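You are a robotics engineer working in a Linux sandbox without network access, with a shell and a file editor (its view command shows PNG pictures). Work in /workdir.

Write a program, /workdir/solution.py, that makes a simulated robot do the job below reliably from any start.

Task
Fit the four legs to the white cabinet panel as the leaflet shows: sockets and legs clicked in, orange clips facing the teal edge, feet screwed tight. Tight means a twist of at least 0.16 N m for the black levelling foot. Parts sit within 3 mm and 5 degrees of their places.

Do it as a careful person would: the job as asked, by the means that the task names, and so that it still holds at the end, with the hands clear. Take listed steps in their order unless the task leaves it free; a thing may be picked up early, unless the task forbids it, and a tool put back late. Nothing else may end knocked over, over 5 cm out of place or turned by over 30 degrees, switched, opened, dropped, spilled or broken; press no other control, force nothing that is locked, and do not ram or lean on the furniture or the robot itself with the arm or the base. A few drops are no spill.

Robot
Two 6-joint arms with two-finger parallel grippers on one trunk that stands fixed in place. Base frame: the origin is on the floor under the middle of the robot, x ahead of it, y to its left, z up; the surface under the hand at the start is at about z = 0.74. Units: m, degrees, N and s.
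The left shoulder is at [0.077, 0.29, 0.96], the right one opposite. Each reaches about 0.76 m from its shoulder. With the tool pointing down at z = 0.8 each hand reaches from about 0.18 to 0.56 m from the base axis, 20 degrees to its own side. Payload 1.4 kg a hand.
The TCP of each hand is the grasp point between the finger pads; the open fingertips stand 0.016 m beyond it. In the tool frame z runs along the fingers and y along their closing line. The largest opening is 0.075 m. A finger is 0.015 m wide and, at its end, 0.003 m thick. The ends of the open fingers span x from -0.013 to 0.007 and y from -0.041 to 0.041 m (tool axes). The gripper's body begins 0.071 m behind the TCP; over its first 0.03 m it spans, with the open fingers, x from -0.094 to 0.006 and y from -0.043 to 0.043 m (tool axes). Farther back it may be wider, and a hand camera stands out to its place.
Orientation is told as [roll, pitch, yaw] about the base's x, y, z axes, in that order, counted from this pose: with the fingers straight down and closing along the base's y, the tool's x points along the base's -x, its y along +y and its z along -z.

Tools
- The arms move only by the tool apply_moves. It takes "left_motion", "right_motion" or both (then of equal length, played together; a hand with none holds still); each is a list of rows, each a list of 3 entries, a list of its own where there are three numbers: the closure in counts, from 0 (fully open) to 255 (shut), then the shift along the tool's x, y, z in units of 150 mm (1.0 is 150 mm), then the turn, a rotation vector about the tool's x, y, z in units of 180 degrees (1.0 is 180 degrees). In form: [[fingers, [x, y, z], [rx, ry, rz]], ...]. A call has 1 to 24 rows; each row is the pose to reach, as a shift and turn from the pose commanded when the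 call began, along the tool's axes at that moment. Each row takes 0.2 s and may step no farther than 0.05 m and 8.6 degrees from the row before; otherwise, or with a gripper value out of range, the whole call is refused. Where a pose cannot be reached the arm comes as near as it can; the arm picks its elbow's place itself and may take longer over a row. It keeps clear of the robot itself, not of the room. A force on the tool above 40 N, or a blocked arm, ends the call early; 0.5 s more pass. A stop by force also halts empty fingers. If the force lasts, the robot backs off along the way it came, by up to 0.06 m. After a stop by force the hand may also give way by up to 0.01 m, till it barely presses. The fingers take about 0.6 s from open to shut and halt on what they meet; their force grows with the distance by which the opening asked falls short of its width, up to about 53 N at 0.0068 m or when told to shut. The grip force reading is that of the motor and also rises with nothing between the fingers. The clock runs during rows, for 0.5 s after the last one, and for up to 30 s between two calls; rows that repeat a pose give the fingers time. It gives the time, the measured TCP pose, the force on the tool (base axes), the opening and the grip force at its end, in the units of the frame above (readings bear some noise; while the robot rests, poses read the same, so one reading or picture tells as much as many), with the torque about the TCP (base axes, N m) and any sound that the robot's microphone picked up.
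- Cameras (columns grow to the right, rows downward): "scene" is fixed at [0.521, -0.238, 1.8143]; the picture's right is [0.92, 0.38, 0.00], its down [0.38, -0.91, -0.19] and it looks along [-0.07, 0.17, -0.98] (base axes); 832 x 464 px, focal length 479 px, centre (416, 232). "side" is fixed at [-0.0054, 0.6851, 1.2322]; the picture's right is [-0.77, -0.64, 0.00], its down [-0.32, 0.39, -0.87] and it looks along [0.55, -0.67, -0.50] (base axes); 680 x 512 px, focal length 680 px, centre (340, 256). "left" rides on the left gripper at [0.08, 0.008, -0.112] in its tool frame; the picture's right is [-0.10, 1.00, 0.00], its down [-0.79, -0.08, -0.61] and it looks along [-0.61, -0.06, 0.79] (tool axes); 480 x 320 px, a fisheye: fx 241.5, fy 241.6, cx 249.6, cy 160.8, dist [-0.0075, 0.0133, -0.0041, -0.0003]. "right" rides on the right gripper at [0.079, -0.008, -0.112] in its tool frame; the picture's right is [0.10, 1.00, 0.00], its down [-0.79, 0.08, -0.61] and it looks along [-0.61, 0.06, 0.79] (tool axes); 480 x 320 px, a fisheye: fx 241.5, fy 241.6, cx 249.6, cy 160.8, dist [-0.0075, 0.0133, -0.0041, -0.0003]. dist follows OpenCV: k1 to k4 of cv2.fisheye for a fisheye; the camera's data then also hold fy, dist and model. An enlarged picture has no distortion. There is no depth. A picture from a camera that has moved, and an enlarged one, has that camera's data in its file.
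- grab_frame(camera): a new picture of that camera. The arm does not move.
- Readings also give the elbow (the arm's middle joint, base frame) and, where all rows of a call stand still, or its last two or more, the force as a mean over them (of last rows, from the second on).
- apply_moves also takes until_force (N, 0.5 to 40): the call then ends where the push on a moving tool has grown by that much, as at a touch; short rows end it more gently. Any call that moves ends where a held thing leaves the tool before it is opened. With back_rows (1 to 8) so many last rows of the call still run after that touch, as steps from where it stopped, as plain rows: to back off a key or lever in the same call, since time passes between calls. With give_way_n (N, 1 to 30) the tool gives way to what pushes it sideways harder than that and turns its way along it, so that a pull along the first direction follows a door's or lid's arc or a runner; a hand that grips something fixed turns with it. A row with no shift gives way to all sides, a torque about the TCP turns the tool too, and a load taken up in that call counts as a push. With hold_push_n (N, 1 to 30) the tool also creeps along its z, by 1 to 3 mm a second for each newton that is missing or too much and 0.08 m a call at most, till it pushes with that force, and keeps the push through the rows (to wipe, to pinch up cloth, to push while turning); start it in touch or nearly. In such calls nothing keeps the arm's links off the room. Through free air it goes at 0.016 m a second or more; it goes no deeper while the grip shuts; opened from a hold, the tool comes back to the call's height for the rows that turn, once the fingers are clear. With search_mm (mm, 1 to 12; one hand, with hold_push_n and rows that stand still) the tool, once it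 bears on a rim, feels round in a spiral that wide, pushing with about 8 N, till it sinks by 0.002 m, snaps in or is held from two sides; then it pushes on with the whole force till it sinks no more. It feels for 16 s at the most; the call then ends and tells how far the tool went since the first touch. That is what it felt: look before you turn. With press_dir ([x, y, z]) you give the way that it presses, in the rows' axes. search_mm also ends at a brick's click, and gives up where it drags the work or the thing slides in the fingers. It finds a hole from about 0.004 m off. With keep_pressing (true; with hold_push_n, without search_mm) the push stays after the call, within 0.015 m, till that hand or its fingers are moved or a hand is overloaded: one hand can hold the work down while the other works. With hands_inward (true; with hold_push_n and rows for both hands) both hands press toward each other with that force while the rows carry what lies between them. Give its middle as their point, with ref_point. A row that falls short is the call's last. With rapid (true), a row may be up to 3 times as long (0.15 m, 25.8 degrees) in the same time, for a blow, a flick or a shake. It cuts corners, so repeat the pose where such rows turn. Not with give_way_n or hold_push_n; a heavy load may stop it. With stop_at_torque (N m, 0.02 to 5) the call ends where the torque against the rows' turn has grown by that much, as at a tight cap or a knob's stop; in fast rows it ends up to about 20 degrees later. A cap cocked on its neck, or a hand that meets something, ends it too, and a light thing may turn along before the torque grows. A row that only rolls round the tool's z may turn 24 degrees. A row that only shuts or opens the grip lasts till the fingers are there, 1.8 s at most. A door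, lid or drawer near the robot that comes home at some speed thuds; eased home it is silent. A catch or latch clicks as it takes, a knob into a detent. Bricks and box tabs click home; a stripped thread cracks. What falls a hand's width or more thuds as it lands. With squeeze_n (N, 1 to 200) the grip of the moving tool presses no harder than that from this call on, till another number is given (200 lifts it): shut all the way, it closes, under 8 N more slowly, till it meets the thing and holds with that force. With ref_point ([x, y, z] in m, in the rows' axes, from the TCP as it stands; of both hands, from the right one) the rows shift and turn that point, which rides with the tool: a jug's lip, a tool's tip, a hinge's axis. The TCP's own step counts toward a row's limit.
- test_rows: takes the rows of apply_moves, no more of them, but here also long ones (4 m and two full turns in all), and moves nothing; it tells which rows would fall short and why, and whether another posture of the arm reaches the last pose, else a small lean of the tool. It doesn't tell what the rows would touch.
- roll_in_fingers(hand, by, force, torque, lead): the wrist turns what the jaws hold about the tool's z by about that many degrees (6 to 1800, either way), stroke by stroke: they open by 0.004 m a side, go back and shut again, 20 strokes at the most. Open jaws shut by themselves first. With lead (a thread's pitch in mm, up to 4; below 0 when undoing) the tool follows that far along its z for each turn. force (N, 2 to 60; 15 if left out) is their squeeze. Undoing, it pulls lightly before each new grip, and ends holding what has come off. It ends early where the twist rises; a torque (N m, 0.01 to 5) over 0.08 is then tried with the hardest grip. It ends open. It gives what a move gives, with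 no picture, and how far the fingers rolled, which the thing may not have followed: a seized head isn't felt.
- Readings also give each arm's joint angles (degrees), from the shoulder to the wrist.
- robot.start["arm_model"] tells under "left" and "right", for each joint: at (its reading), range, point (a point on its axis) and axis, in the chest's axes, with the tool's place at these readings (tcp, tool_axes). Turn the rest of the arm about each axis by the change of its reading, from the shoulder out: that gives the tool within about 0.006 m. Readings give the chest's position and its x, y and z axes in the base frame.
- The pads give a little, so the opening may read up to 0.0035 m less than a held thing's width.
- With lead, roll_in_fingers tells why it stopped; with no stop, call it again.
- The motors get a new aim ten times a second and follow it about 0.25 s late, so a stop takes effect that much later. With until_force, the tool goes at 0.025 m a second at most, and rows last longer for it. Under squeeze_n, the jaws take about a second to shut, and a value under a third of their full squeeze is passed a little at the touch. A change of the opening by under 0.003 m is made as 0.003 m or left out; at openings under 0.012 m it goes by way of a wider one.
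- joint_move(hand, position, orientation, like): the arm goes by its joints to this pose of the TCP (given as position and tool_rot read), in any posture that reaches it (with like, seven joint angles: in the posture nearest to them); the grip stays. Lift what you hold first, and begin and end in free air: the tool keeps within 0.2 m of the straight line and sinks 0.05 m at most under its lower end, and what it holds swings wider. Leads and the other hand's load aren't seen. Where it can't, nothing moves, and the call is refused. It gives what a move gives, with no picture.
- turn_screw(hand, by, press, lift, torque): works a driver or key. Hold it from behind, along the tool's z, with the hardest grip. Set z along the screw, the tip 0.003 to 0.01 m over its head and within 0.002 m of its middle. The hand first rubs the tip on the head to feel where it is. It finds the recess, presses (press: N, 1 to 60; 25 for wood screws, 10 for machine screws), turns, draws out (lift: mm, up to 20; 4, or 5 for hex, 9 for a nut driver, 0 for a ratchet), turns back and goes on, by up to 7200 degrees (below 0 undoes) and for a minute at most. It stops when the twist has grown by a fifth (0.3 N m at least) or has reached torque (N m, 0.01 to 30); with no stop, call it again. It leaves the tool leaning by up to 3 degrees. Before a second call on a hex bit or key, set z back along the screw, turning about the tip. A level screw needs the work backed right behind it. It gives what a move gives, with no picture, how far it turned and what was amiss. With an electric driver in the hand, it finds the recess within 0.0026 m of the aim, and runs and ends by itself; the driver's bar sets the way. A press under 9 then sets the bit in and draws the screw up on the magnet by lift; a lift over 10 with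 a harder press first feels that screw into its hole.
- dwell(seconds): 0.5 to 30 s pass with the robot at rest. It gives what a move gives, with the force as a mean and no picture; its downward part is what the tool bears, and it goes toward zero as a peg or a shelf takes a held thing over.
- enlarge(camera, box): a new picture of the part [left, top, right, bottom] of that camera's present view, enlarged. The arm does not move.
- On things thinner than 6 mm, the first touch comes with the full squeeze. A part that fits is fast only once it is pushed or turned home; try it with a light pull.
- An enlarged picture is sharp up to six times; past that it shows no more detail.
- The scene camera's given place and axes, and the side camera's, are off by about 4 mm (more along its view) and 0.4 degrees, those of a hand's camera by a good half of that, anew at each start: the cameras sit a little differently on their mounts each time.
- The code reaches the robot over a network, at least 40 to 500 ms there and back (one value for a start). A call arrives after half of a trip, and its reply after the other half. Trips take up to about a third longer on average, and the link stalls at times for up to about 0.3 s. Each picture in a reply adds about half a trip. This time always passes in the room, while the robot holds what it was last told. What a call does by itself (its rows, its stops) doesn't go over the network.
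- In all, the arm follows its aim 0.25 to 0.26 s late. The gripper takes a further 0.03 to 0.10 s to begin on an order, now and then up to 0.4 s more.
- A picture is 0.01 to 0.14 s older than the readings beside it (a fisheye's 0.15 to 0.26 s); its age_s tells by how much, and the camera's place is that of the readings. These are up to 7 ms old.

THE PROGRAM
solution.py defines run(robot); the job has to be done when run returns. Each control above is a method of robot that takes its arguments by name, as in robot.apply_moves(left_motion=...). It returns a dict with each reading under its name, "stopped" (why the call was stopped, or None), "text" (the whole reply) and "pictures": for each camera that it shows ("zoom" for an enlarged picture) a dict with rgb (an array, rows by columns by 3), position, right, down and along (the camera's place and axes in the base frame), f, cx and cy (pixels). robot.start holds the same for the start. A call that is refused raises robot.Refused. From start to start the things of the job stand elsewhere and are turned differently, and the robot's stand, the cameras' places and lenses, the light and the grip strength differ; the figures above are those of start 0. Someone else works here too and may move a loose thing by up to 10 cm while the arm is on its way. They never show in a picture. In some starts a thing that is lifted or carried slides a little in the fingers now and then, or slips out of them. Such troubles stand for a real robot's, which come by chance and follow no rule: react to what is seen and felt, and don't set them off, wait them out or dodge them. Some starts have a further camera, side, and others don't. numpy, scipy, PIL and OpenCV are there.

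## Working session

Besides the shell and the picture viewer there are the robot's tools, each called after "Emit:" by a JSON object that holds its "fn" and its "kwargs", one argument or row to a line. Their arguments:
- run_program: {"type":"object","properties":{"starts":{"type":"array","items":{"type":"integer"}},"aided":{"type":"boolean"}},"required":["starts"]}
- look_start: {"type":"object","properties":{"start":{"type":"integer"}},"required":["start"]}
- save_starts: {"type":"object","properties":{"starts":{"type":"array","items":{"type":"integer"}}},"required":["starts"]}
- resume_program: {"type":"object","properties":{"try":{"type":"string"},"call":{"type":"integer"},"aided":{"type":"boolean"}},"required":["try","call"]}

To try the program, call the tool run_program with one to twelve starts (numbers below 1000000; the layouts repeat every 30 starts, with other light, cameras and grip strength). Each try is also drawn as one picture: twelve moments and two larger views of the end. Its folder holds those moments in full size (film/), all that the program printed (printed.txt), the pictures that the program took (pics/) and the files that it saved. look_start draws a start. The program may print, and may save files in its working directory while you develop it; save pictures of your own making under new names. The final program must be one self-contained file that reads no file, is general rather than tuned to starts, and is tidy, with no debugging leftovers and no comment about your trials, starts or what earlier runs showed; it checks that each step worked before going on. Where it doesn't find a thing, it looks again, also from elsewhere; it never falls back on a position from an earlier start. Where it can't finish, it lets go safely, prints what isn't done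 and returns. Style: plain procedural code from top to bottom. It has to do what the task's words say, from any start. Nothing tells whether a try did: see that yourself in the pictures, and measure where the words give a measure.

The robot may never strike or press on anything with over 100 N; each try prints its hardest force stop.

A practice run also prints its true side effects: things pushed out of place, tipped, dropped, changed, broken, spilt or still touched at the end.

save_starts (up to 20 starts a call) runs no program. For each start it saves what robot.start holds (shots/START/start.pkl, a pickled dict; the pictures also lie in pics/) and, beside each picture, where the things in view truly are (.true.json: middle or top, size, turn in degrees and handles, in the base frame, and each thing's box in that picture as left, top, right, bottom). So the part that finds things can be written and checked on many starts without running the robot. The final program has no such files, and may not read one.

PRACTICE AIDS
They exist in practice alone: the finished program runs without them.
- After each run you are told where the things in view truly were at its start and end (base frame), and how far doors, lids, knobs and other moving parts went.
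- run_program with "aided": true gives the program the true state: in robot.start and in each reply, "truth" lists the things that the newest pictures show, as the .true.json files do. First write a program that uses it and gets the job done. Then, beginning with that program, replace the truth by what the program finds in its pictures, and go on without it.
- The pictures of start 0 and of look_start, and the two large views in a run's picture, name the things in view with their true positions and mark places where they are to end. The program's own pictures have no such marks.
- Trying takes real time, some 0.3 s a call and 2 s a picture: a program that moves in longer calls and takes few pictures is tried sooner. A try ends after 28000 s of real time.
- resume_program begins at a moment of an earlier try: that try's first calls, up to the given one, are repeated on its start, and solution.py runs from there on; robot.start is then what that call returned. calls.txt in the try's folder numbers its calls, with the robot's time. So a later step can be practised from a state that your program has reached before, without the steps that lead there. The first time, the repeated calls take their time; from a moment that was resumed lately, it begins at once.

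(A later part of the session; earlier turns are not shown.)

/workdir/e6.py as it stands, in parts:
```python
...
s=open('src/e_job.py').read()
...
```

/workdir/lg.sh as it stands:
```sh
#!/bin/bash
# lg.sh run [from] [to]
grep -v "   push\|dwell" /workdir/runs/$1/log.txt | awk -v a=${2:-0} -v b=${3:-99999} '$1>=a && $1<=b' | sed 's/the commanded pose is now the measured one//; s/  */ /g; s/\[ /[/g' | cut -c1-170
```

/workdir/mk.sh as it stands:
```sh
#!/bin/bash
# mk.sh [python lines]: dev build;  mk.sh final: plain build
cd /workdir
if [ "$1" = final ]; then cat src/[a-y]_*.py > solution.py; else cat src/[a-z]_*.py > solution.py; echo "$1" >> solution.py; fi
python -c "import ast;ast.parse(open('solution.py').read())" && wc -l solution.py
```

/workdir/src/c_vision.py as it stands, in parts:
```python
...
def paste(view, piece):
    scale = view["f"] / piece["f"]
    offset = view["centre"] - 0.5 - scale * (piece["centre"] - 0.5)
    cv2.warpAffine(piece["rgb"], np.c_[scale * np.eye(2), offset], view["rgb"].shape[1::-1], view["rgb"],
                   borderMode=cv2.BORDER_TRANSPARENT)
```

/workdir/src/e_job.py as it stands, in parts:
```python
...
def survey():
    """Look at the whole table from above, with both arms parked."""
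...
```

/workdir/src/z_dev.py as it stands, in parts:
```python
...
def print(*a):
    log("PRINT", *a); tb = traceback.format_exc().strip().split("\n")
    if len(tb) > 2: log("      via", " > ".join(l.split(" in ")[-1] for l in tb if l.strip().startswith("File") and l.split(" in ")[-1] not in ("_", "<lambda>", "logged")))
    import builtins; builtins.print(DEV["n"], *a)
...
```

```bash
cd /workdir && cat runs/039_start81/log.txt | cut -c1-260
```

```text
165  plan right 2.2 [ 731.7 -302.9  760.6] tilt 2 
166 far rate 99 1 1
169     0.02 [ 0.8 -0.7  3.5] [-1.  -1.3 -4. ] [-0.8  0.8 -3.5] elbow 47 lag [ 0.3 -0.1 -0.2  0.1  0.2  0.1]
172     0 [ -6.7   1.6 -18.8] [ 0.6 -0.4  6.3] [1.3 0.3 2.2] elbow 32 lag [ 0.1 -0.4  1.5 -1.   0.1 -0.2]
175     0.02 [ 1.4  0.6 11.9] [ -4.6  -1.  -12.2] [-1.   0.4 -3.2] elbow 48 lag [ 0.1 -0.5  0.1 -0.3  0.3  0.1]
178     0.045 [-1.4  0.8 -2.3] [-0.3  0.1 -0.6] [-0.7  0.1 -1.4] elbow 59 lag [-0.2 -0.4 -0.  -0.1  0.   0.3]
178 far rate 2 4 1
181     0.02 [-0.2 -0.9  0.4] [1.1 0.7 1.4] [-0.3 -0.7 -0.8] elbow 48 lag [-0.  -0.5  0.7 -0.6  0.  -0.1]
184     0 [ 2.2 -0.3  5.7] [-0.6  0.2  1.7] [-0.6  0.   1.7] elbow 35 lag [-0.   1.2 -1.6  1.  -0.4  0.1]
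187     0.02 [ -8.5   0.9 -16.6] [0.8 0.  2.7] [0.1 0.2 0.9] elbow 47 lag [-0.1 -0.3  0.2 -0.3  0.2 -0.3]
190     0.045 [ 1.5 -0.2 -2.3] [-1.6  0.2 -0.3] [0.8 0.2 1.8] elbow 59 lag [-0.1  0.4 -0.   0.1  0.  -0.1]
190 far rate 3 3 0
193     0.02 [-0.3 -2.1 -0.1] [ 1.3  1.7 -2.4] [ 0.  -0.2 -3. ] elbow 47 lag [-0.1 -0.9  1.  -0.6 -0.1 -0.3]
196     0 [-1.1 -0.8 -1.8] [ 0.5 -0.5 -0.2] [-0.9  0.3 -2.2] elbow 34 lag [ 0.2 -0.4 -0.3  0.2  0.3  0.4]
199     0.02 [ -4.    0.5 -12.7] [ 3.7 -0.2  9.7] [-0.1 -0.2  3.7] elbow 48 lag [-0.1 -0.1 -0.3  0.2 -0.1 -0.2]
202     0.045 [-0.5  1.  -1.8] [-0.4 -0.5 -0.9] [-0.1  0.8 -1.3] elbow 59 lag [-0.  -0.5  0.2 -0.1 -0.   0.2]
202 far rate 1.5 6 1
205     0.02 [-0.2 -1.1 -0.2] [0.6 1.9 0.5] [-1.7  0.  -2.5] elbow 48 lag [-0.1 -0.2 -0.4  0.4 -0.3 -0.2]
208     0 [0.2 0.  5.9] [ 0.6 -0.1 -3.2] [-2.1  0.8 -4.1] elbow 34 lag [ 0.  -0.6  0.7 -0.5  0.  -0. ]
211     0.02 [-3.3  0.1 -7.9] [1.  0.  3.9] [ 0.  -0.4  0.9] elbow 48 lag [-0.1  0.3  0.1 -0.2 -0.3 -0.3]
214     0.045 [-0.9  0.4 -3.6] [ 0.1 -0.4 -0.7] [0.2 0.9 0.9] elbow 58 lag [ 0.  -0.8  0.6 -0.4  0.3 -0.3]
215 mid rate 99 1 1
218     0.02 [ 2.2 -1.2  1.7] [1.2 0.8 0.6] [-0.5 -0.8 -1.1] elbow 94 lag [-0.  -0.6  0.8 -0.8 -0.1  0.1]
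221     0 [-1.2 -1.3 -1.6] [ 2.5 -0.9  1.4] [ 0.1  1.3 -0.1] elbow 89 lag [ 0.2 -0.5  0.6 -0.2  0.2 -0.1]
224     0.02 [-1.4  0.1 -3. ] [ 1.2 -0.5  0.7] [1.7 0.5 3. ] elbow 94 lag [-0.2 -0.7  0.5 -0.3 -0.5  0.2]
227     0.045 [-1.2 -0.  -1.4] [0.  0.4 1. ] [ 0.4 -0.9  1.2] elbow 99 lag [-0.1 -0.1 -0.3 -0.1  0.1  0.3]
227 mid rate 2 4 1
230     0.02 [ 0.1  0.2 -0.8] [ 0.1  0.3 -0.3] [ 0.3 -1.3 -0. ] elbow 94 lag [ 0.1 -0.5 -0.1  0.2  0.1 -0.2]
233     0 [-0.3 -1.   0.1] [-0.6  0.  -1.9] [ 0.5  1.5 -0.7] elbow 89 lag [-0.  -0.5  0.4 -0.4 -0.   0.3]
236     0.02 [ 1.3 -0.5  0.4] [-0.4  0.2 -1.2] [0.6 0.  2.1] elbow 94 lag [-0.1 -0.6 -0.1  0.  -0.3  0.2]
239     0.045 [0.3 0.1 0.4] [-0.6  0.3 -0.5] [ 0.  -0.5  0.4] elbow 99 lag [-0.1 -0.5  0.4 -0.5  0.2  0. ]
239 mid rate 3 3 0
242     0.02 [ 0.7 -0.7 -0.7] [0.9 0.2 0.3] [ 0.2 -0.3 -0.5] elbow 93 lag [ 0.1 -0.6  0.4 -0.4  0.  -0.3]
245     0 [0.6 0.1 0.4] [ 0.7 -0.1  0.6] [-0.6 -0.4 -1. ] elbow 89 lag [ 0.1  0.3 -0.5  0.4  0.   0.2]
248     0.02 [1.1 0.  0.1] [-1.3  1.4 -1.2] [ 1.3 -0.4  0.6] elbow 93 lag [-0.2 -0.5  0.  -0.2 -0.3 -0.3]
251     0.045 [2.4 0.8 0.5] [-3.7  1.8 -1.4] [ 0.7 -1.3  0.1] elbow 99 lag [-0.3  0.3 -0.1  0.1 -0.2 -0.2]
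251 mid rate 1.5 6 1
254     0.02 [-0.3 -0.8 -1.5] [ 0.3  0.8 -0.8] [ 0.1 -0.7 -0.2] elbow 94 lag [ 0.  -0.6  0.6 -0.5 -0.   0.3]
257     0 [-1.2 -0.6 -0.5] [1.7 0.8 1. ] [ 0.3 -0.6 -0.4] elbow 89 lag [-0.2 -0.3  0.4 -0.3 -0.5 -0.1]
260     0.02 [ 0.2  0.1 -1.6] [-0.5 -0.4  0.3] [0.5 1.  1.6] elbow 93 lag [ 0.  -0.1  0.1 -0.3  0.3  0.2]
263     0.045 [ 2.3  0.6 -0.5] [-0.4 -0.9 -1.3] [-1.9  1.7  0.2] elbow 100 lag [ 0.1 -0.7  0.7 -0.8  0.1 -0. ]
263 END t 70
```

```bash
cd /workdir && ./mk.sh '
DEV.update(resume="/workdir/runs/037_start81/state_0165.pkl", verbose=1)
def script():
    plan = choose("socket", 2); hand, part = plan["hand"], plan["part"]
    cost, index = best_of(picking_costs(hand, part, plan["tools"], plan["costs"]))
    base = shift(z=0.05) @ part["pose"] @ plan["tools"][index]
    travel(hand, base @ shift(z=-HOVER), 0.06)
    for n in (2, 8):
      for back in (0.02, 0.01, 0, 0.01, 0.02, 0, 0.02, 0.045):
        tool = base @ shift(z=-back); want = motor_angles(hand, tool)
        move(hand, np.linspace(ARM[hand]["aim"], want, n + 1)[1:], rest=1)
        for k in range(2):
            log(n, back, (tool_pose(hand)[:3, 3] - tool[:3, 3]) * 1000, "want", want / DEG, "lag", (want - read_angles(hand)) / DEG, "J", reading(hand, "joint angles"), JOB["readings"]["time"])
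            if k == 0: ask("dwell", seconds=1.0)
DEV["script"]=script
'
```

```text
2127 solution.py
```

Emit:
{"fn": "resume_program", "kwargs": {
  "try": "037_start81",
  "call": 165,
  "aided": true
}}

```text
start 81: the program ran to its end; ended at 384 s after 33 calls; force stops 0; side effects: none; picture: runs/040_start81/film.png
truly, at the start (base frame, m): white cabinet panel middle [0.422, -0.025, 0.749], turned 0.0 degrees; orange plinth clip middle [0.57, 0.284, 0.748], turned 109.0 degrees; orange plinth clip middle [0.586, -0.209, 0.748], turned -178.0 degrees; black leg socket middle [0.387, 0.251, 0.76], turned -49.0 degrees; grey cabinet leg middle [0.406, 0.326, 0.756], turned -86.0 degrees; black levelling foot middle [0.276, 0.165, 0.757], turned 87.0 degrees; black leg socket middle [0.393, -0.239, 0.764], turned -83.0 degrees; grey cabinet leg middle [0.203, -0.38, 0.756], turned -137.0 degrees; black levelling foot middle [0.252, -0.202, 0.757], turned -161.0 degrees; black leg socket middle [0.467, 0.172, 0.764], turned -103.0 degrees; grey cabinet leg middle [0.257, 0.347, 0.756], turned -60.0 degrees; black levelling foot middle [0.279, 0.263, 0.757], turned -61.0 degrees; black leg socket middle [0.732, -0.3, 0.76], turned -20.0 degrees; grey cabinet leg middle [0.442, -0.361, 0.756], turned 59.0 degrees; black levelling foot middle [0.247, -0.292, 0.757], turned -122.0 degrees; socket rack middle [0.438, -0.233, 0.748], turned -83.0 degrees
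truly, at the end (base frame, m): white cabinet panel middle [0.422, -0.024, 0.749], turned 0.0 degrees; orange plinth clip middle [0.57, 0.284, 0.748], turned 109.0 degrees; orange plinth clip middle [0.586, -0.209, 0.748], turned -178.0 degrees; black leg socket middle [0.317, 0.054, 0.766], turned 60.0 degrees; grey cabinet leg middle [0.406, 0.326, 0.756], turned -86.0 degrees; black levelling foot middle [0.276, 0.165, 0.757], turned 87.0 degrees; black leg socket middle [0.527, -0.096, 0.767], turned -19.0 degrees; grey cabinet leg middle [0.203, -0.38, 0.756], turned -137.0 degrees; black levelling foot middle [0.252, -0.202, 0.757], turned -161.0 degrees; black leg socket middle [0.527, 0.054, 0.766], turned 152.0 degrees; grey cabinet leg middle [0.257, 0.347, 0.756], turned -60.0 degrees; black levelling foot middle [0.279, 0.263, 0.757], turned -61.0 degrees; black leg socket middle [0.732, -0.3, 0.76], turned -20.0 degrees; grey cabinet leg middle [0.442, -0.361, 0.756], turned 59.0 degrees; black levelling foot middle [0.247, -0.292, 0.757], turned -122.0 degrees; socket rack middle [0.438, -0.233, 0.748], turned -83.0 degrees
```

```bash
cd /workdir && grep -v dwell runs/040_start81/log.txt | sed 's/  */ /g' | cut -c1-260
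```

```text
165 plan right 2.2 [ 731.7 -302.9 760.6] tilt 2 
167 2 0.02 [ 3.2 -3. 9.7] want [-2.4 66.7 47.3 18.3 -9.6 -5.8] lag [ 0.3 0.5 0.4 0.1 0.1 -0. ] J [-2.6 66.4 0. 46.6 18.2 80.2 -5.8] 325.7
168 2 0.02 [ 3. -2.9 9.4] want [-2.4 66.7 47.3 18.3 -9.6 -5.8] lag [ 0.3 0.6 0.3 0.2 0.1 -0. ] J [-2.6 66.4 0. 46.7 18.2 80.2 -5.8] 327.4
169 2 0.01 [-1.2 -2.9 1.4] want [-2.2 70.4 41.4 20.5 -9.5 -5.7] lag [ 0.3 0.8 -1.5 0.8 0.2 0.1] J [-2.5 69.7 0. 42.7 19.8 80.3 -5.8] 328.8
170 2 0.01 [-1.2 -2.8 1.4] want [-2.2 70.4 41.4 20.5 -9.5 -5.7] lag [ 0.3 0.8 -1.5 0.8 0.2 0.1] J [-2.5 69.7 0. 42.7 19.8 80.3 -5.8] 330.6
171 2 0 [-0. -3.3 0.6] want [-2.1 74.9 33.6 23.7 -9.4 -5.6] lag [ 0.3 -0.4 1.1 -0.9 0.1 0.2] J [-2.3 75.4 0. 32.5 24.7 80.5 -5.8] 332.0
172 2 0 [-0.5 -3.3 0.6] want [-2.1 74.9 33.6 23.7 -9.4 -5.6] lag [ 0.3 -0.3 1. -1. 0.2 0.2] J [-2.4 75.3 0. 32.5 24.8 80.4 -5.8] 333.8
173 2 0.01 [-3. -1.6 -6.3] want [-2.2 70.4 41.4 20.5 -9.5 -5.7] lag [ 0.2 0.4 -1.9 1.1 0.2 0.1] J [-2.4 70. 0. 43.4 19.4 80.4 -5.8] 335.2
174 2 0.01 [-0.5 -1.6 -1.5] want [-2.2 70.4 41.4 20.5 -9.5 -5.7] lag [ 0.2 0.4 -1.4 1.2 0.2 0.1] J [-2.3 70. 0. 42.7 19.4 80.4 -5.8] 336.9
175 2 0.02 [-3.3 -0.5 -9.4] want [-2.4 66.7 47.3 18.3 -9.6 -5.8] lag [ 0.1 -0.4 -0.9 0.3 0. 0.1] J [-2.4 67.1 0. 48.2 17.9 80.4 -5.8] 338.3
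176 2 0.02 [-3.2 -0.5 -9.1] want [-2.4 66.7 47.3 18.3 -9.6 -5.8] lag [ 0.1 -0.4 -0.8 0.2 0. 0.1] J [-2.4 67.1 0. 48.2 17.9 80.4 -5.8] 340.1
177 2 0 [ -3.9 -1.5 -12.6] want [-2.1 74.9 33.6 23.7 -9.4 -5.6] lag [ 0.2 -1.6 1.4 -1.6 0.2 0.1] J [-2.2 76.6 0. 32. 25.5 80.5 -5.7] 341.4
178 2 0 [ -3.8 -1.1 -14.8] want [-2.1 74.9 33.6 23.7 -9.4 -5.6] lag [ 0.2 -1.8 1.4 -1.4 0.2 0.2] J [-2.2 76.7 0. 32.4 25. 80.5 -5.7] 343.2
179 2 0.02 [ 1.8 0.3 10.4] want [-2.4 66.7 47.3 18.3 -9.6 -5.8] lag [-0. 1.5 -1.6 1.6 0. 0. ] J [-2.3 65.2 0. 49. 16.7 80.4 -5.8] 344.6
180 2 0.02 [ 2.4 0. 12.8] want [-2.4 66.7 47.3 18.3 -9.6 -5.8] lag [-0. 1.5 -0.9 1. 0. 0. ] J [-2.3 65.2 0. 48.4 17.2 80.4 -5.8] 346.3
181 2 0.045 [ -6.3 1.6 -16.3] want [-2.8 59.1 58.8 14.5 -9.9 -6. ] lag [-0.2 -0.8 -1. -0.1 -0.3 -0.2] J [-2.6 59.9 0. 60. 14.5 80.4 -5.9] 347.7
182 2 0.045 [ -6.1 1.5 -15.9] want [-2.8 59.1 58.8 14.5 -9.9 -6. ] lag [-0.2 -0.8 -1. -0.1 -0.3 -0.2] J [-2.6 59.9 0. 59.9 14.5 80.4 -5.9] 349.4
183 8 0.02 [-0.5 -0.1 3.8] want [-2.4 66.7 47.3 18.3 -9.6 -5.8] lag [ 0. 0.8 -0.8 0.4 0. 0.1] J [-2.4 66. 0. 48.2 17.9 80.4 -5.8] 352.0
184 8 0.02 [-0.5 0. 3.8] want [-2.4 66.7 47.3 18.3 -9.6 -5.8] lag [ 0. 0.8 -0.9 0.4 0. 0.1] J [-2.4 66. 0. 48.2 17.9 80.4 -5.8] 353.9
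185 8 0.01 [ 0.1 -1.2 4.4] want [-2.2 70.4 41.4 20.5 -9.5 -5.7] lag [ 0.1 0.6 -0.4 0. 0.1 0.2] J [-2.3 69.8 0. 41.8 20.4 80.4 -5.8] 356.5
186 8 0.01 [ 0.1 -1.1 4.4] want [-2.2 70.4 41.4 20.5 -9.5 -5.7] lag [ 0.1 0.6 -0.4 0. 0.1 0.2] J [-2.3 69.8 0. 41.8 20.4 80.4 -5.8] 358.2
187 8 0 [ 1. -1. 6.2] want [-2.1 74.9 33.6 23.7 -9.4 -5.6] lag [ 0.1 0.3 0.5 -0.5 0.1 0.2] J [-2.2 74.8 0. 32.8 24.4 80.5 -5.8] 360.8
188 8 0 [ 1. -1. 6.1] want [-2.1 74.9 33.6 23.7 -9.4 -5.6] lag [ 0.1 0.3 0.4 -0.4 0.2 0.2] J [-2.2 74.8 0. 32.8 24.4 80.5 -5.8] 362.6
189 8 0.01 [ 0.2 -0.8 -5.8] want [-2.2 70.4 41.4 20.5 -9.5 -5.7] lag [ 0.1 -0.7 0.1 0.4 0.1 0.1] J [-2.3 71.2 0. 41.1 20.2 80.4 -5.8] 365.1
190 8 0.01 [ 0.1 -0.8 -5.9] want [-2.2 70.4 41.4 20.5 -9.5 -5.7] lag [ 0.1 -0.8 0.3 0.2 0.1 0.1] J [-2.3 71.2 0. 41.1 20.2 80.4 -5.8] 366.9
191 8 0.02 [ 0.1 0.4 -5.4] want [-2.4 66.7 47.3 18.3 -9.6 -5.8] lag [-0. -0.7 0.4 0. -0. 0.1] J [-2.3 67.5 0. 47. 18.2 80.4 -5.8] 369.5
192 8 0.02 [ 0.1 0.4 -5.4] want [-2.4 66.7 47.3 18.3 -9.6 -5.8] lag [-0. -0.7 0.4 0. -0. 0.1] J [-2.3 67.4 0. 47. 18.2 80.4 -5.8] 371.2
193 8 0 [ 2.7 -0.9 9.3] want [-2.1 74.9 33.6 23.7 -9.4 -5.6] lag [ 0.1 -0.3 2.3 -1.5 0.1 0.2] J [-2.1 75.4 0. 31. 25.4 80.5 -5.8] 373.8
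194 8 0 [ 1. -0.7 5.4] want [-2.1 74.9 33.6 23.7 -9.4 -5.6] lag [ 0.1 -0.3 1.7 -1.4 0.1 0.1] J [-2.1 75.3 0. 31.6 25.3 80.5 -5.8] 375.6
195 8 0.02 [ -7.8 1. -17.3] want [-2.4 66.7 47.3 18.3 -9.6 -5.8] lag [-0.1 -0.4 -2. 0.3 -0. 0. ] J [-2.3 67.2 0. 49.2 18.1 80.4 -5.8] 378.1
196 8 0.02 [ -4.9 0.4 -12.7] want [-2.4 66.7 47.3 18.3 -9.6 -5.8] lag [-0. -0.5 -1.1 0.1 0. 0.1] J [-2.3 67.2 0. 48.5 18.1 80.4 -5.8] 379.9
197 8 0.045 [-0.5 1.4 -5.5] want [-2.8 59.1 58.8 14.5 -9.9 -6. ] lag [-0.2 -0.7 0.3 -0.2 -0.2 -0.1] J [-2.6 59.7 0. 58.5 14.7 80.4 -5.9] 382.5
198 8 0.045 [-0.5 1.3 -5.4] want [-2.8 59.1 58.8 14.5 -9.9 -6. ] lag [-0.2 -0.6 0.3 -0.3 -0.2 -0.1] J [-2.6 59.7 0. 58.5 14.7 80.4 -5.9] 384.2
198 END t 26
```

```bash
cd /workdir && ./lg.sh 037_start127 | grep -v "in_hand\|at_hole\|enters\|sinks\|pressed\|shut\|heard" | tail -75; ls runs/037_start127/state*
```

```text
108 look_at share 0.96 found 113 moved [0.4 -1.2 2.3] 3deg err[1. -0.7 3.6] tilt 1/0
135 survey ccfffflllss panel [338.6 -24.4] 179.9 off [-15.4 5.6 0. ]
135 STEP ('socket', 2) t 255
135 plan left 0.4 [564.7 304.9 760.2] tilt 2 
137 look_at share 0.93 found 109 moved [0.4 0.6 2.6] 3deg err[-0.5 -0.1 2.7] tilt 1/0
166 survey ccffffllls panel [338.5 -24.3] 180.0 off [-15.5 5.7 0. ]
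166 STEP ('socket', 3) t 319
166 plan right 0.4 [259.9 -279. 760.6] tilt 27 
169 look_at share 1.00 found 98 moved [-0.1 -1.7 1.5] 2deg err[-0.7 -1.4 2.1] tilt 30/29
200 survey ccfffflll panel [338.3 -24.6] 179.9 off [-15.7 5.4 0. ]
200 STEP ('leg', 0) t 385
200 plan right 10.3 [178.7 -351.4 755.6] tilt 88 stage [280. 30.]
204 look_at share 0.90 found 132 moved [-0.1 0.3 -2.3] 4deg err[-0.7 0.5 -2.7] tilt 91/90
217 plan right 0.5 [280. -20. 774.] tilt 90 
219 look_at share 0.95 found 27 moved [3.3 6.5 -0.1] 0deg err[2. 5.1 -0.1] tilt 90/90
256 survey ccffffll panel [338.4 -24.7] 179.9 off [-15.6 5.3 0. ]
256 STEP ('leg', 1) t 486
256 plan right 1.1 [497.1 -204.8 755.6] tilt 87 
259 look_at share 0.78 found 151 moved [0.2 -1.6 -0. ] 0deg err[1. -0.8 -0.5] tilt 88/90
399 PRINT Setback: the leg does not go in.
399 via persist > fit_part > insert
415 survey ccffffll panel [338.4 -24.7] 179.9 off [-15.6 5.3 0. ]
415 STEP ('leg', 1) t 748
415 plan left 1.3 [343.6 -38.7 772.7] tilt 91 
419 look_at share 0.64 found 155 moved [-0.6 0.1 1.1] 2deg err[-0.4 0.1 -0.3] tilt 89/90
458 survey ccffffl panel [338.4 -24.6] 180.0 off [-15.6 5.4 0. ]
458 STEP ('leg', 2) t 821
458 plan left 1.3 [251.1 370.3 755.8] tilt 88 
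460 look_at share 0.96 found 150 moved [3. -1.1 0.1] 2deg err[1.8 0.8 -0. ] tilt 90/90
494 survey ccffff panel [338.4 -24.6] 179.9 off [-15.6 5.4 0. ]
494 STEP ('leg', 3) t 877
496 search []
498 search [('leg', [643.0, 220.0, 756.0], np.float64(0.56))]
502 search []
504 search []
508 search []
510 search [('leg', [663.0, 221.0, 790.0], np.float64(0.89))]
510 PRINT Setback: no leg can be reached.
510 via persist > fit_part > choose
517 survey ccffffl panel [338.4 -24.6] 179.9 off [-15.6 5.4 0. ]
517 STEP ('leg', 3) t 918
517 PRINT Setback: no leg can be reached.
517 via persist > fit_part > choose
522 survey ccffffl panel [338.4 -24.6] 179.9 off [-15.6 5.4 0. ]
522 STEP ('leg', 3) t 929
522 PRINT Setback: no leg can be reached.
522 via persist > fit_part > choose
527 survey ccffffl panel [338.4 -24.6] 179.9 off [-15.6 5.4 0. ]
527 STEP ('leg', 3) t 939
527 PRINT Setback: no leg can be reached.
527 via persist > fit_part > choose
532 survey ccffffl panel [338.4 -24.6] 179.9 off [-15.6 5.4 0. ]
532 STEP ('leg', 3) t 949
532 PRINT Setback: no leg can be reached.
532 via persist > fit_part > choose
537 survey ccffffl panel [338.4 -24.6] 179.9 off [-15.6 5.4 0. ]
537 STEP ('leg', 3) t 959
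537 PRINT Setback: no leg can be reached.
537 via persist > fit_part > choose
542 survey ccffffl panel [338.4 -24.6] 179.9 off [-15.6 5.4 0. ]
542 STEP ('leg', 3) t 969
542 PRINT Setback: no leg can be reached.
542 via persist > fit_part > choose
547 survey ccffffl panel [338.4 -24.6] 179.9 off [-15.6 5.4 0. ]
547 STEP ('leg', 3) t 979
547 PRINT Setback: no leg can be reached.
547 via persist > fit_part > choose
552 survey ccffffl panel [338.4 -24.6] 179.9 off [-15.6 5.4 0. ]
552 STEP ('leg', 3) t 988
552 PRINT Setback: no leg can be reached.
552 via persist > fit_part > choose
557 survey ccffffl panel [338.4 -24.6] 179.9 off [-15.6 5.4 0. ]
557 STEP () t 1000
557 PRINT Not done: the leg at hole 3, the clip at hole 2, the clip at hole 3, the foot at hole 0, the foot at hole 1, the foot at hole 2, the foot at hole 3
557 END t 1000
runs/037_start127/state_0007.pkl
runs/037_start127/state_0075.pkl
runs/037_start127/state_0105.pkl
runs/037_start127/state_0135.pkl
runs/037_start127/state_0166.pkl
runs/037_start127/state_0200.pkl
runs/037_start127/state_0256.pkl
runs/037_start127/state_0415.pkl
runs/037_start127/state_0458.pkl
runs/037_start127/state_0494.pkl
runs/037_start127/state_0517.pkl
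runs/037_start127/state_0522.pkl
runs/037_start127/state_0527.pkl
runs/037_start127/state_0532.pkl
runs/037_start127/state_0537.pkl
runs/037_start127/state_0542.pkl
runs/037_start127/state_0547.pkl
runs/037_start127/state_0552.pkl
runs/037_start127/state_0557.pkl
```

```bash
cd /workdir && python - <<'E'
import glob
from PIL import Image
f=sorted(glob.glob('runs/037_start127/z_*survey.jpg')); print(f)
im=Image.open(f[0]); im.thumbnail((1200,1200)); im.save('v/a.jpg')
E
```

```text
['runs/037_start127/z_0007_survey.jpg', 'runs/037_start127/z_0075_survey.jpg', 'runs/037_start127/z_0105_survey.jpg', 'runs/037_start127/z_0135_survey.jpg', 'runs/037_start127/z_0166_survey.jpg', 'runs/037_start127/z_0200_survey.jpg', 'runs/037_start127/z_0256_survey.jpg', 'runs/037_start127/z_0415_survey.jpg', 'runs/037_start127/z_0458_survey.jpg', 'runs/037_start127/z_0494_survey.jpg', 'runs/037_start127/z_0517_survey.jpg', 'runs/037_start127/z_0522_survey.jpg', 'runs/037_start127/z_0527_survey.jpg', 'runs/037_start127/z_0532_survey.jpg', 'runs/037_start127/z_0537_survey.jpg', 'runs/037_start127/z_0542_survey.jpg', 'runs/037_start127/z_0547_survey.jpg', 'runs/037_start127/z_0552_survey.jpg', 'runs/037_start127/z_0557_survey.jpg']
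```

View /workdir/v/a.jpg

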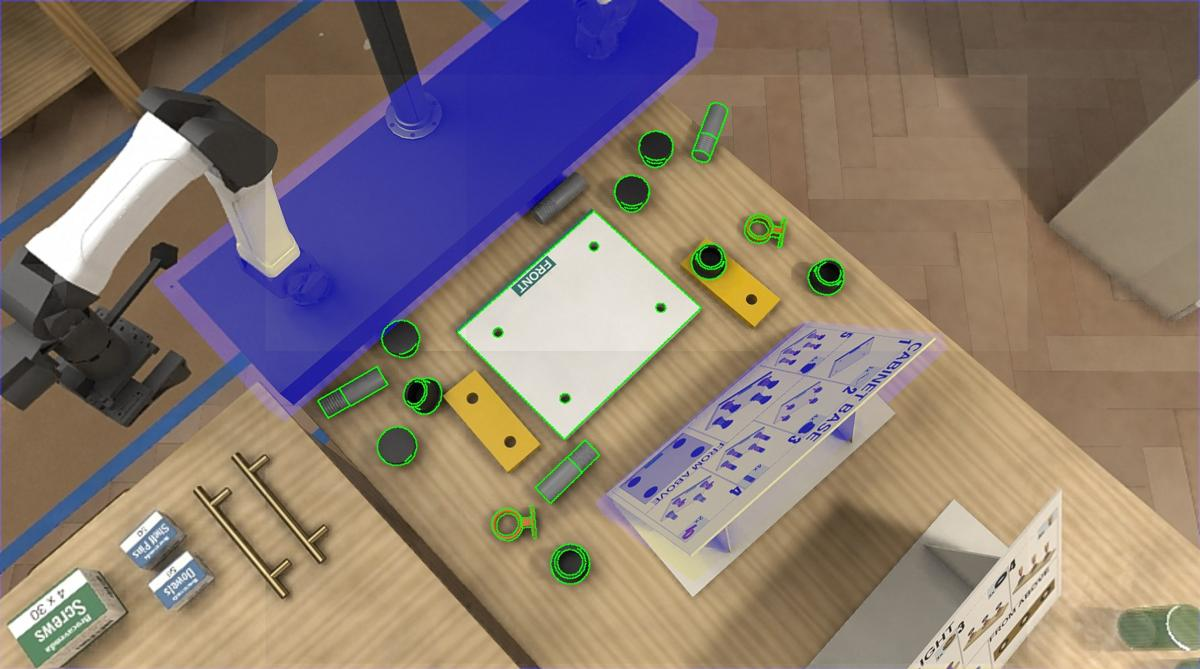

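```bash
cd /workdir && ./lg.sh 037_start98 | grep -v "in_hand\|enters\|sinks\|pressed\|shut\|heard" | sed -n '18,100p' | cut -c1-150; python - <<'E'
import glob
from PIL import Image
f=sorted(glob.glob('runs/037_start98/z_*survey.jpg')); print([x[-15:-11] for x in f])
im=Image.open(f[5]); im.thumbnail((1200,1200)); im.save('v/a.jpg')
E
```

```text
130 look_at share 0.93 found 98 moved [0.3 2.5 0.3] 1deg err[-0.7 2.2 1.9] tilt 1/0
141 at_hole share 1.00 found 55 moved [1.5 -1.3 -0.3] [-0.1 -0. 0. ]
158 survey ccfffflllls panel [560.4 -79.9] 179.9 off [5.4 0.1 0. ]
158 STEP ('socket', 3) t 290
158 plan right 0.3 [493.9 -389.7 761.2] tilt 1 
160 look_at share 0.14 found 122 moved [9.1 10.1 4.7] 103deg err[-37.4 15.3 5.9] tilt 105/29
160 PRINT Setback: the socket is not where it was.
160 via persist > fit_part > pick > look_at
169 survey ccfffflllls panel [560.4 -79.9] 179.9 off [5.4 0.1 0. ]
169 STEP ('socket', 3) t 321
169 plan right 0.3 [538.4 -394.7 761.9] tilt 27 
171 look_at share 1.00 found 96 moved [-4.9 -0.8 0.8] 3deg err[-1.8 -1.6 2.8] tilt 30/29
183 at_hole share 1.00 found 65 moved [-1.7 1. 0.3] [-0.2 -0.1 0.2]
201 survey ccffffllll panel [560.5 -79.9] 179.9 off [5.5 0.1 0. ]
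201 STEP ('leg', 0) t 393
201 plan right 21.7 [733.2 0.6 755.4] tilt 91 drag [-0.3 10. ] tool tilt 57
205 look_at share 0.93 found 110 moved [-3.7 4.4 -1.2] 1deg err[-3. 3.9 -1.9] tilt 91/90
226 survey ccffffllll panel [560.5 -79.9] 179.9 off [5.5 0.1 0. ]
226 plan right 9.0 [716.8 -297.2 755.1] tilt 92 stage [384.6 -264.6]
229 look_at share 0.78 found 158 moved [-1.1 -2.5 -2. ] 3deg err[0.2 -2.8 -3. ] tilt 89/90
229 plan right 14.7 [715.7 -299.7 753. ] tilt 89 stage [500. -450.]
232 look_at share 0.87 found 158 moved [0.1 5.1 -1.5] 2deg err[0.2 2.3 -4.5] tilt 90/90
232 plan right 20.3 [715.7 -294.6 751.5] tilt 90 drag [-10. 0.1] tool tilt 46
235 look_at share 0.93 found 147 moved [1.1 -5.4 2.1] 4deg err[1.3 -3.1 -2.4] tilt 88/90
266 survey ccffffllll panel [560.5 -79.9] 179.9 off [5.5 0.1 0. ]
266 plan right 17.2 [679.5 -296.6 755.2] tilt 92 drag [-0. 10.] tool tilt 32
268 look_at share 0.74 found 170 moved [2.9 0.4 -2.8] 3deg err[4. -0.2 -3.6] tilt 92/90
283 PRINT Setback: the right hand is held up.
283 via persist > fit_part > drag > steer
294 survey ccffffllll panel [560.2 -77.1] -179.3 off [5.2 -0.2 0. ]
294 STEP ('leg', 0) t 536
294 plan left 5.2 [442.7 262. 755. ] tilt 92 stage [540. 170.]
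297 look_at share 0.87 found 157 moved [3.7 1.6 -1.5] 1deg err[3.3 1.8 -2.4] tilt 91/90
314 plan left 1.1 [540. 220. 756.] tilt 90 
317 look_at share 0.74 found 146 moved [3.5 0.7 -0.8] 2deg err[2.4 1.8 -0.8] tilt 92/90
330 at_hole share 1.00 found 62 moved [-0.4 -0.7 -0.1] [0. 0. -0.] | socket 1.00 74 top [1. -0.4 1.1] tilt 0.9
342 at_hole share 1.00 found 12 moved [-0. -1.1 -0.2] [-0. 0. -0.2] | leg 0.74 83 top [-1.8 -1. -1.9] tilt 2.7
359 survey ccfffflll panel [560. -77.1] -179.2 off [6. -0.1 0. ]
359 STEP ('leg', 1) t 648
359 plan right 8.2 [680.2 -432.9 755.5] tilt 90 stage [480. -450.]
363 look_at share 0.73 found 156 moved [-1.2 -4.1 -0.8] 0deg err[-1. -4.9 -1.2] tilt 90/90
367 PRINT Setback: the right hand is held up.
367 via persist > fit_part > pick > steer
379 survey ccfffflll panel [560. -77.] -179.2 off [6. -0.1 0. ]
379 STEP ('leg', 1) t 681
379 plan right 8.2 [680. -432.9 755.7] tilt 91 stage [520. -10.]
382 look_at share 0.75 found 155 moved [-2.1 -3.4 -0.2] 1deg err[-2. -4.2 -0.5] tilt 90/90
404 plan right 1.3 [520. -60. 774.] tilt 90 
406 look_at share 0.60 found 134 moved [-4.4 -2.1 0.2] 1deg err[-1.4 0. 0.2] tilt 89/90
416 at_hole share 0.00 found 1 moved [0. 0. 0.] [0. 0. -0.] | socket 0.18 30 top [-0.5 0.1 0.1] tilt 1.2
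416 PRINT Setback: the socket does not stand in its place.
416 via persist > fit_part > insert > look_at_hole > see_fitted
432 survey ccfffflll panel [560. -77.] -179.2 off [6. -0.1 0. ]
432 STEP ('leg', 1) t 771
432 plan right 1.1 [518.9 -58.6 772.9] tilt 89 
435 look_at share 0.74 found 156 moved [0.1 -1.2 1. ] 0deg err[-1.1 -1.7 -0.2] tilt 89/90
447 at_hole share 0.00 found 1 moved [0. 0. 0.] [0. 0. 0.] | socket 0.74 23 top [1.6 0.7 -0.1] tilt 0.8
459 at_hole share 1.00 found 37 moved [0.4 -1.7 0.6] [-0.2 -0.1 -0.1] | leg 0.63 143 top [-1.5 0.2 0.3] tilt 1.3
477 survey ccffffll panel [559.9 -77. ] -179.2 off [5.9 -0.1 0. ]
477 STEP ('leg', 2) t 844
477 plan right 10.1 [683.2 -275.6 756. ] tilt 91 stage [570. -80.]
481 look_at share 0.42 found 153 moved [-3.7 -12.1 3.2] 3deg err[-4.4 -11.7 3.2] tilt 88/90
481 PRINT Setback: the leg is not where it was.
481 via persist > fit_part > pick > look_at
491 survey ccffffll panel [559.9 -77. ] -179.2 off [5.9 -0.1 0. ]
491 STEP ('leg', 2) t 870
491 plan right 13.0 [683.1 -275.6 756. ] tilt 91 stage [630. -60.]
494 look_at share 0.46 found 153 moved [-4.2 -17.6 4.3] 2deg err[-5. -17.1 4.3] tilt 89/90
494 PRINT Setback: the leg is not where it was.
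494 via persist > fit_part > pick > look_at
504 survey ccffffll panel [559.9 -77. ] -179.2 off [5.9 -0.1 0. ]
504 STEP ('leg', 2) t 905
504 plan right 14.8 [683.1 -275.6 756.1] tilt 91 drag [-10. 0.2] tool tilt 43
508 look_at share 0.87 found 148 moved [1.2 -1.6 -2.2] 3deg err[0.4 -1.2 -2.2] tilt 88/90
538 survey ccffffll panel [560. -77.] -179.2 off [6. -0.1 0. ]
538 plan right 8.8 [652.8 -275.8 755.6] tilt 91 stage [500. -130.]
541 look_at share 0.82 found 118 moved [-1.2 -3.7 -1.1] 2deg err[-1.3 -3.4 -1.5] tilt 89/90
559 plan left 0.7 [500. -80. 774.] tilt 90 
566 look_at share 0.91 found 64 moved [-4.7 -2.2 -0.4] 3deg err[-1.7 1.9 -0.4] tilt 87/90
577 at_hole share 1.00 found 23 moved [2.3 0.9 -0.1] [0. -0. 0.1] | socket 1.00 41 top [-0.5 -0.4 0.1] tilt 0.8
588 at_hole share 1.00 found 118 moved [-0.5 -0.5 0.2] [0.2 0.2 0. ] | leg 0.84 153 top [1.7 -1. 1.5] tilt 0.9
605 survey ccffffl panel [559.9 -77. ] -179.2 off [5.9 -0. 0. ]
605 STEP ('leg', 3) t 1053
['0009', '0064', '0096', '0128', '0158', '0169', '0201', '0226', '0266', '0294', '0359', '0379', '0432', '0477', '0491', '0504', '0538', '0605', '0612', '0619', '0626', '0633', '0640', '0647', '0654', '0661', '0668']
```

View /workdir/v/a.jpg

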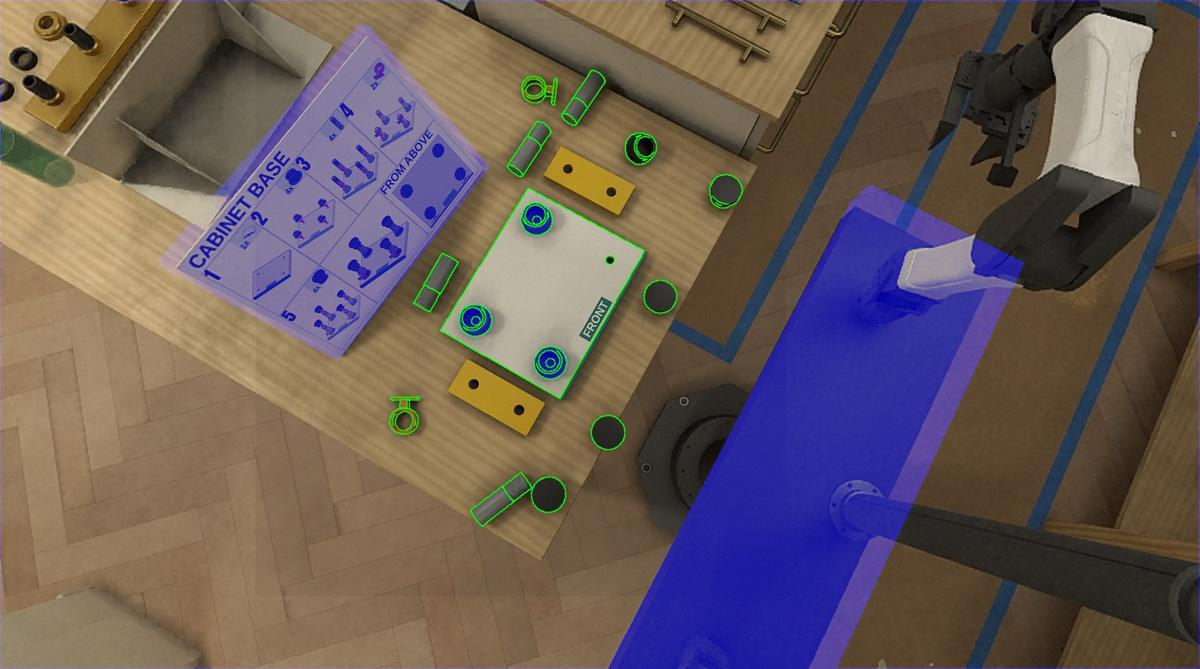

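```bash
cd /workdir && cat sheet.py && python - <<'E'
from PIL import Image
fs=['runs/037_start98/z_%s.jpg'%n for n in ('0481_at','0494_at','0416_hole','0447_hole','0406_at','0363_at')]
ims=[Image.open(f) for f in fs]; W=Image.new('RGB',(1440,800))
for i,im in enumerate(ims):
    im.thumbnail((480,400)); W.paste(im,(480*(i%3),400*(i//3)))
W.save('v/a.jpg')
E
```

```text
import sys
from PIL import Image, ImageDraw
def sheet(files, out, cols, scale=1.0, labels=None):
    ims=[Image.open(f).convert('RGB') if isinstance(f,str) else Image.fromarray(f) for f in files]
    w=int(max(i.width for i in ims)*scale); h=int(max(i.height for i in ims)*scale)
    rows=(len(ims)+cols-1)//cols
    S=Image.new('RGB',(w*cols,h*rows))
    for k,i in enumerate(ims):
        i=i.resize((int(i.width*scale),int(i.height*scale)),Image.LANCZOS)
        d=ImageDraw.Draw(i); t=labels[k] if labels else (files[k][-40:] if isinstance(files[k],str) else str(k))
        d.rectangle((0,0,6*len(t)+4,12),fill=(0,0,0)); d.text((2,0),t,fill=(255,255,0))
        S.paste(i,((k%cols)*w,(k//cols)*h))
    S.save(out)
if __name__=='__main__':
    sheet(sys.argv[4:],sys.argv[1],int(sys.argv[2]),float(sys.argv[3]))
```

View /workdir/v/a.jpg

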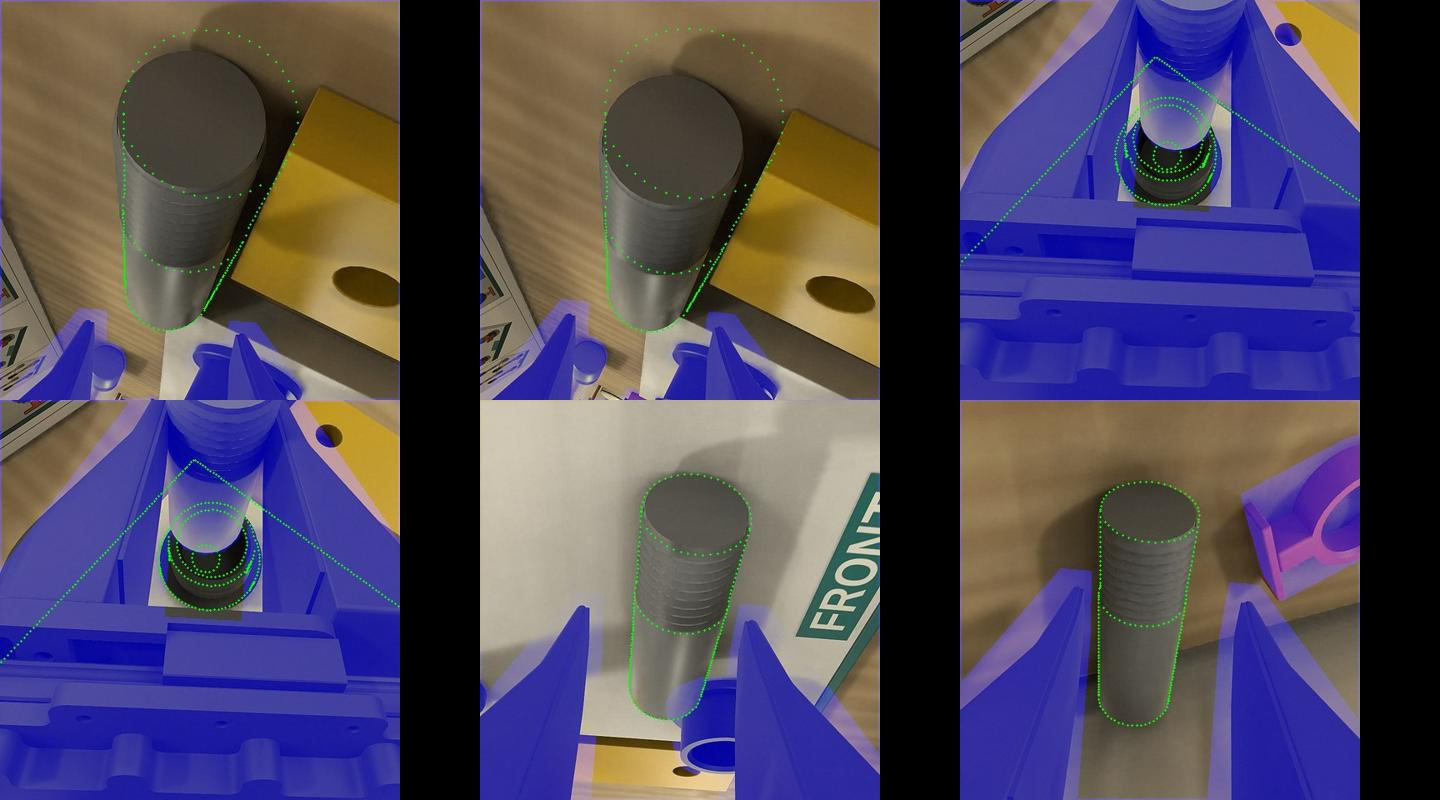

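```bash
cd /workdir && ./lg.sh 037_start127 256 400 | cut -c1-170 | head -60; ls runs/037_start127/z_02[5-9]*jpg runs/037_start127/z_03*jpg; python sheet.py v/a.jpg 4 0.75 $(ls runs/037_start127/z_02[5-9]*_[ah]*jpg runs/037_start127/z_03*_h*jpg | head -8)
```

```text
256 survey ccffffll panel [338.4 -24.7] 179.9 off [-15.6 5.3 0. ]
256 STEP ('leg', 1) t 486
256 plan right 1.1 [497.1 -204.8 755.6] tilt 87 
259 look_at share 0.78 found 151 moved [0.2 -1.6 -0. ] 0deg err[1. -0.8 -0.5] tilt 88/90
264 shut 0.0311 tilt 13
267 in_hand share 1.00 found 101 moved [0.5 0.7 -0.1] [0.2 -0.4 -0.9] err[-0.4 0.5 0.1] tilt 87/90
270 in_hand share 0.98 found 102 moved [1.8 -0.3 -1.3] [-0.1 -0.5 0.3] err[1.9 0.1 1. ] tilt 0/3
271 at_hole share 0.96 found 31 moved [1. 1.2 0.2] [-0. -0.1 0.1] | socket 0.98 95 top [0.7 -1.2 1.1] tilt 0.5
275 enters False [-0.1 -0.9 -1.4] tilt 74
281 enters False [0.2 -1.5 -0.9] tilt 74
287 enters False [0.1 0.1 -1.4] tilt 74
291 enters False [-0.2 0.5 -0.9] tilt 74
296 enters False [0.8 0.5 -1. ] tilt 74
300 in_hand share 0.98 found 109 moved [-0.3 1.5 2.4] [-0. -0.1 0.1] err[2.2 0.9 0.7] tilt 1/4
301 at_hole share 1.00 found 99 moved [2.3 -0.5 0.7] [-0.3 -0.3 -0.2] | socket 0.98 88 top [-0.1 2.3 0.1] tilt 0.6
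305 enters False [-0.4 0.3 -1. ] tilt 74
311 enters False [-0.1 0.8 -1.1] tilt 74
315 enters False [-0. 0.2 -0.6] tilt 74
321 enters False [0.2 0.4 -1.1] tilt 74
326 enters False [-0.1 1.2 -0.8] tilt 74
330 enters False [0.7 -0.1 -0.7] tilt 74
336 enters False [0.2 -0.4 -1.1] tilt 74
341 enters False [0.1 0.6 -0.3] tilt 74
345 in_hand share 0.91 found 103 moved [0.4 -0.6 -2.7] [-0. 0.1 0.2] err[2.5 1.5 0.2] tilt 0/4
346 at_hole share 0.95 found 31 moved [0.4 1.3 0.1] [-0.1 -0.1 0.1] | socket 1.00 92 top [0.8 -0.4 0.7] tilt 0.2
353 enters False [0. 0.6 -0.5] tilt 74
357 enters False [0.3 0.6 -0.9] tilt 74
362 enters False [-0.2 0.7 -0.9] tilt 74
366 enters False [0.8 -1. -0.6] tilt 74
370 enters False [0.3 -0.6 -1.1] tilt 74
376 enters False [0.4 -0.2 -0.8] tilt 74
381 enters False [0.5 -1. -0.4] tilt 74
385 enters False [-0.1 -1.6 -1.3] tilt 74
389 enters False [0.6 -0.5 -0.5] tilt 74
393 enters False [-0.5 -0. -0.7] tilt 74
398 enters False [1.6 0.4 -0.2] tilt 74
399 PRINT Setback: the leg does not go in.
399 via persist > fit_part > insert
runs/037_start127/z_0256_survey.jpg
runs/037_start127/z_0259_at.jpg
runs/037_start127/z_0267_hand.jpg
runs/037_start127/z_0270_hand.jpg
runs/037_start127/z_0271_hole.jpg
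runs/037_start127/z_0300_hand.jpg
runs/037_start127/z_0301_hole.jpg
runs/037_start127/z_0345_hand.jpg
runs/037_start127/z_0346_hole.jpg
```

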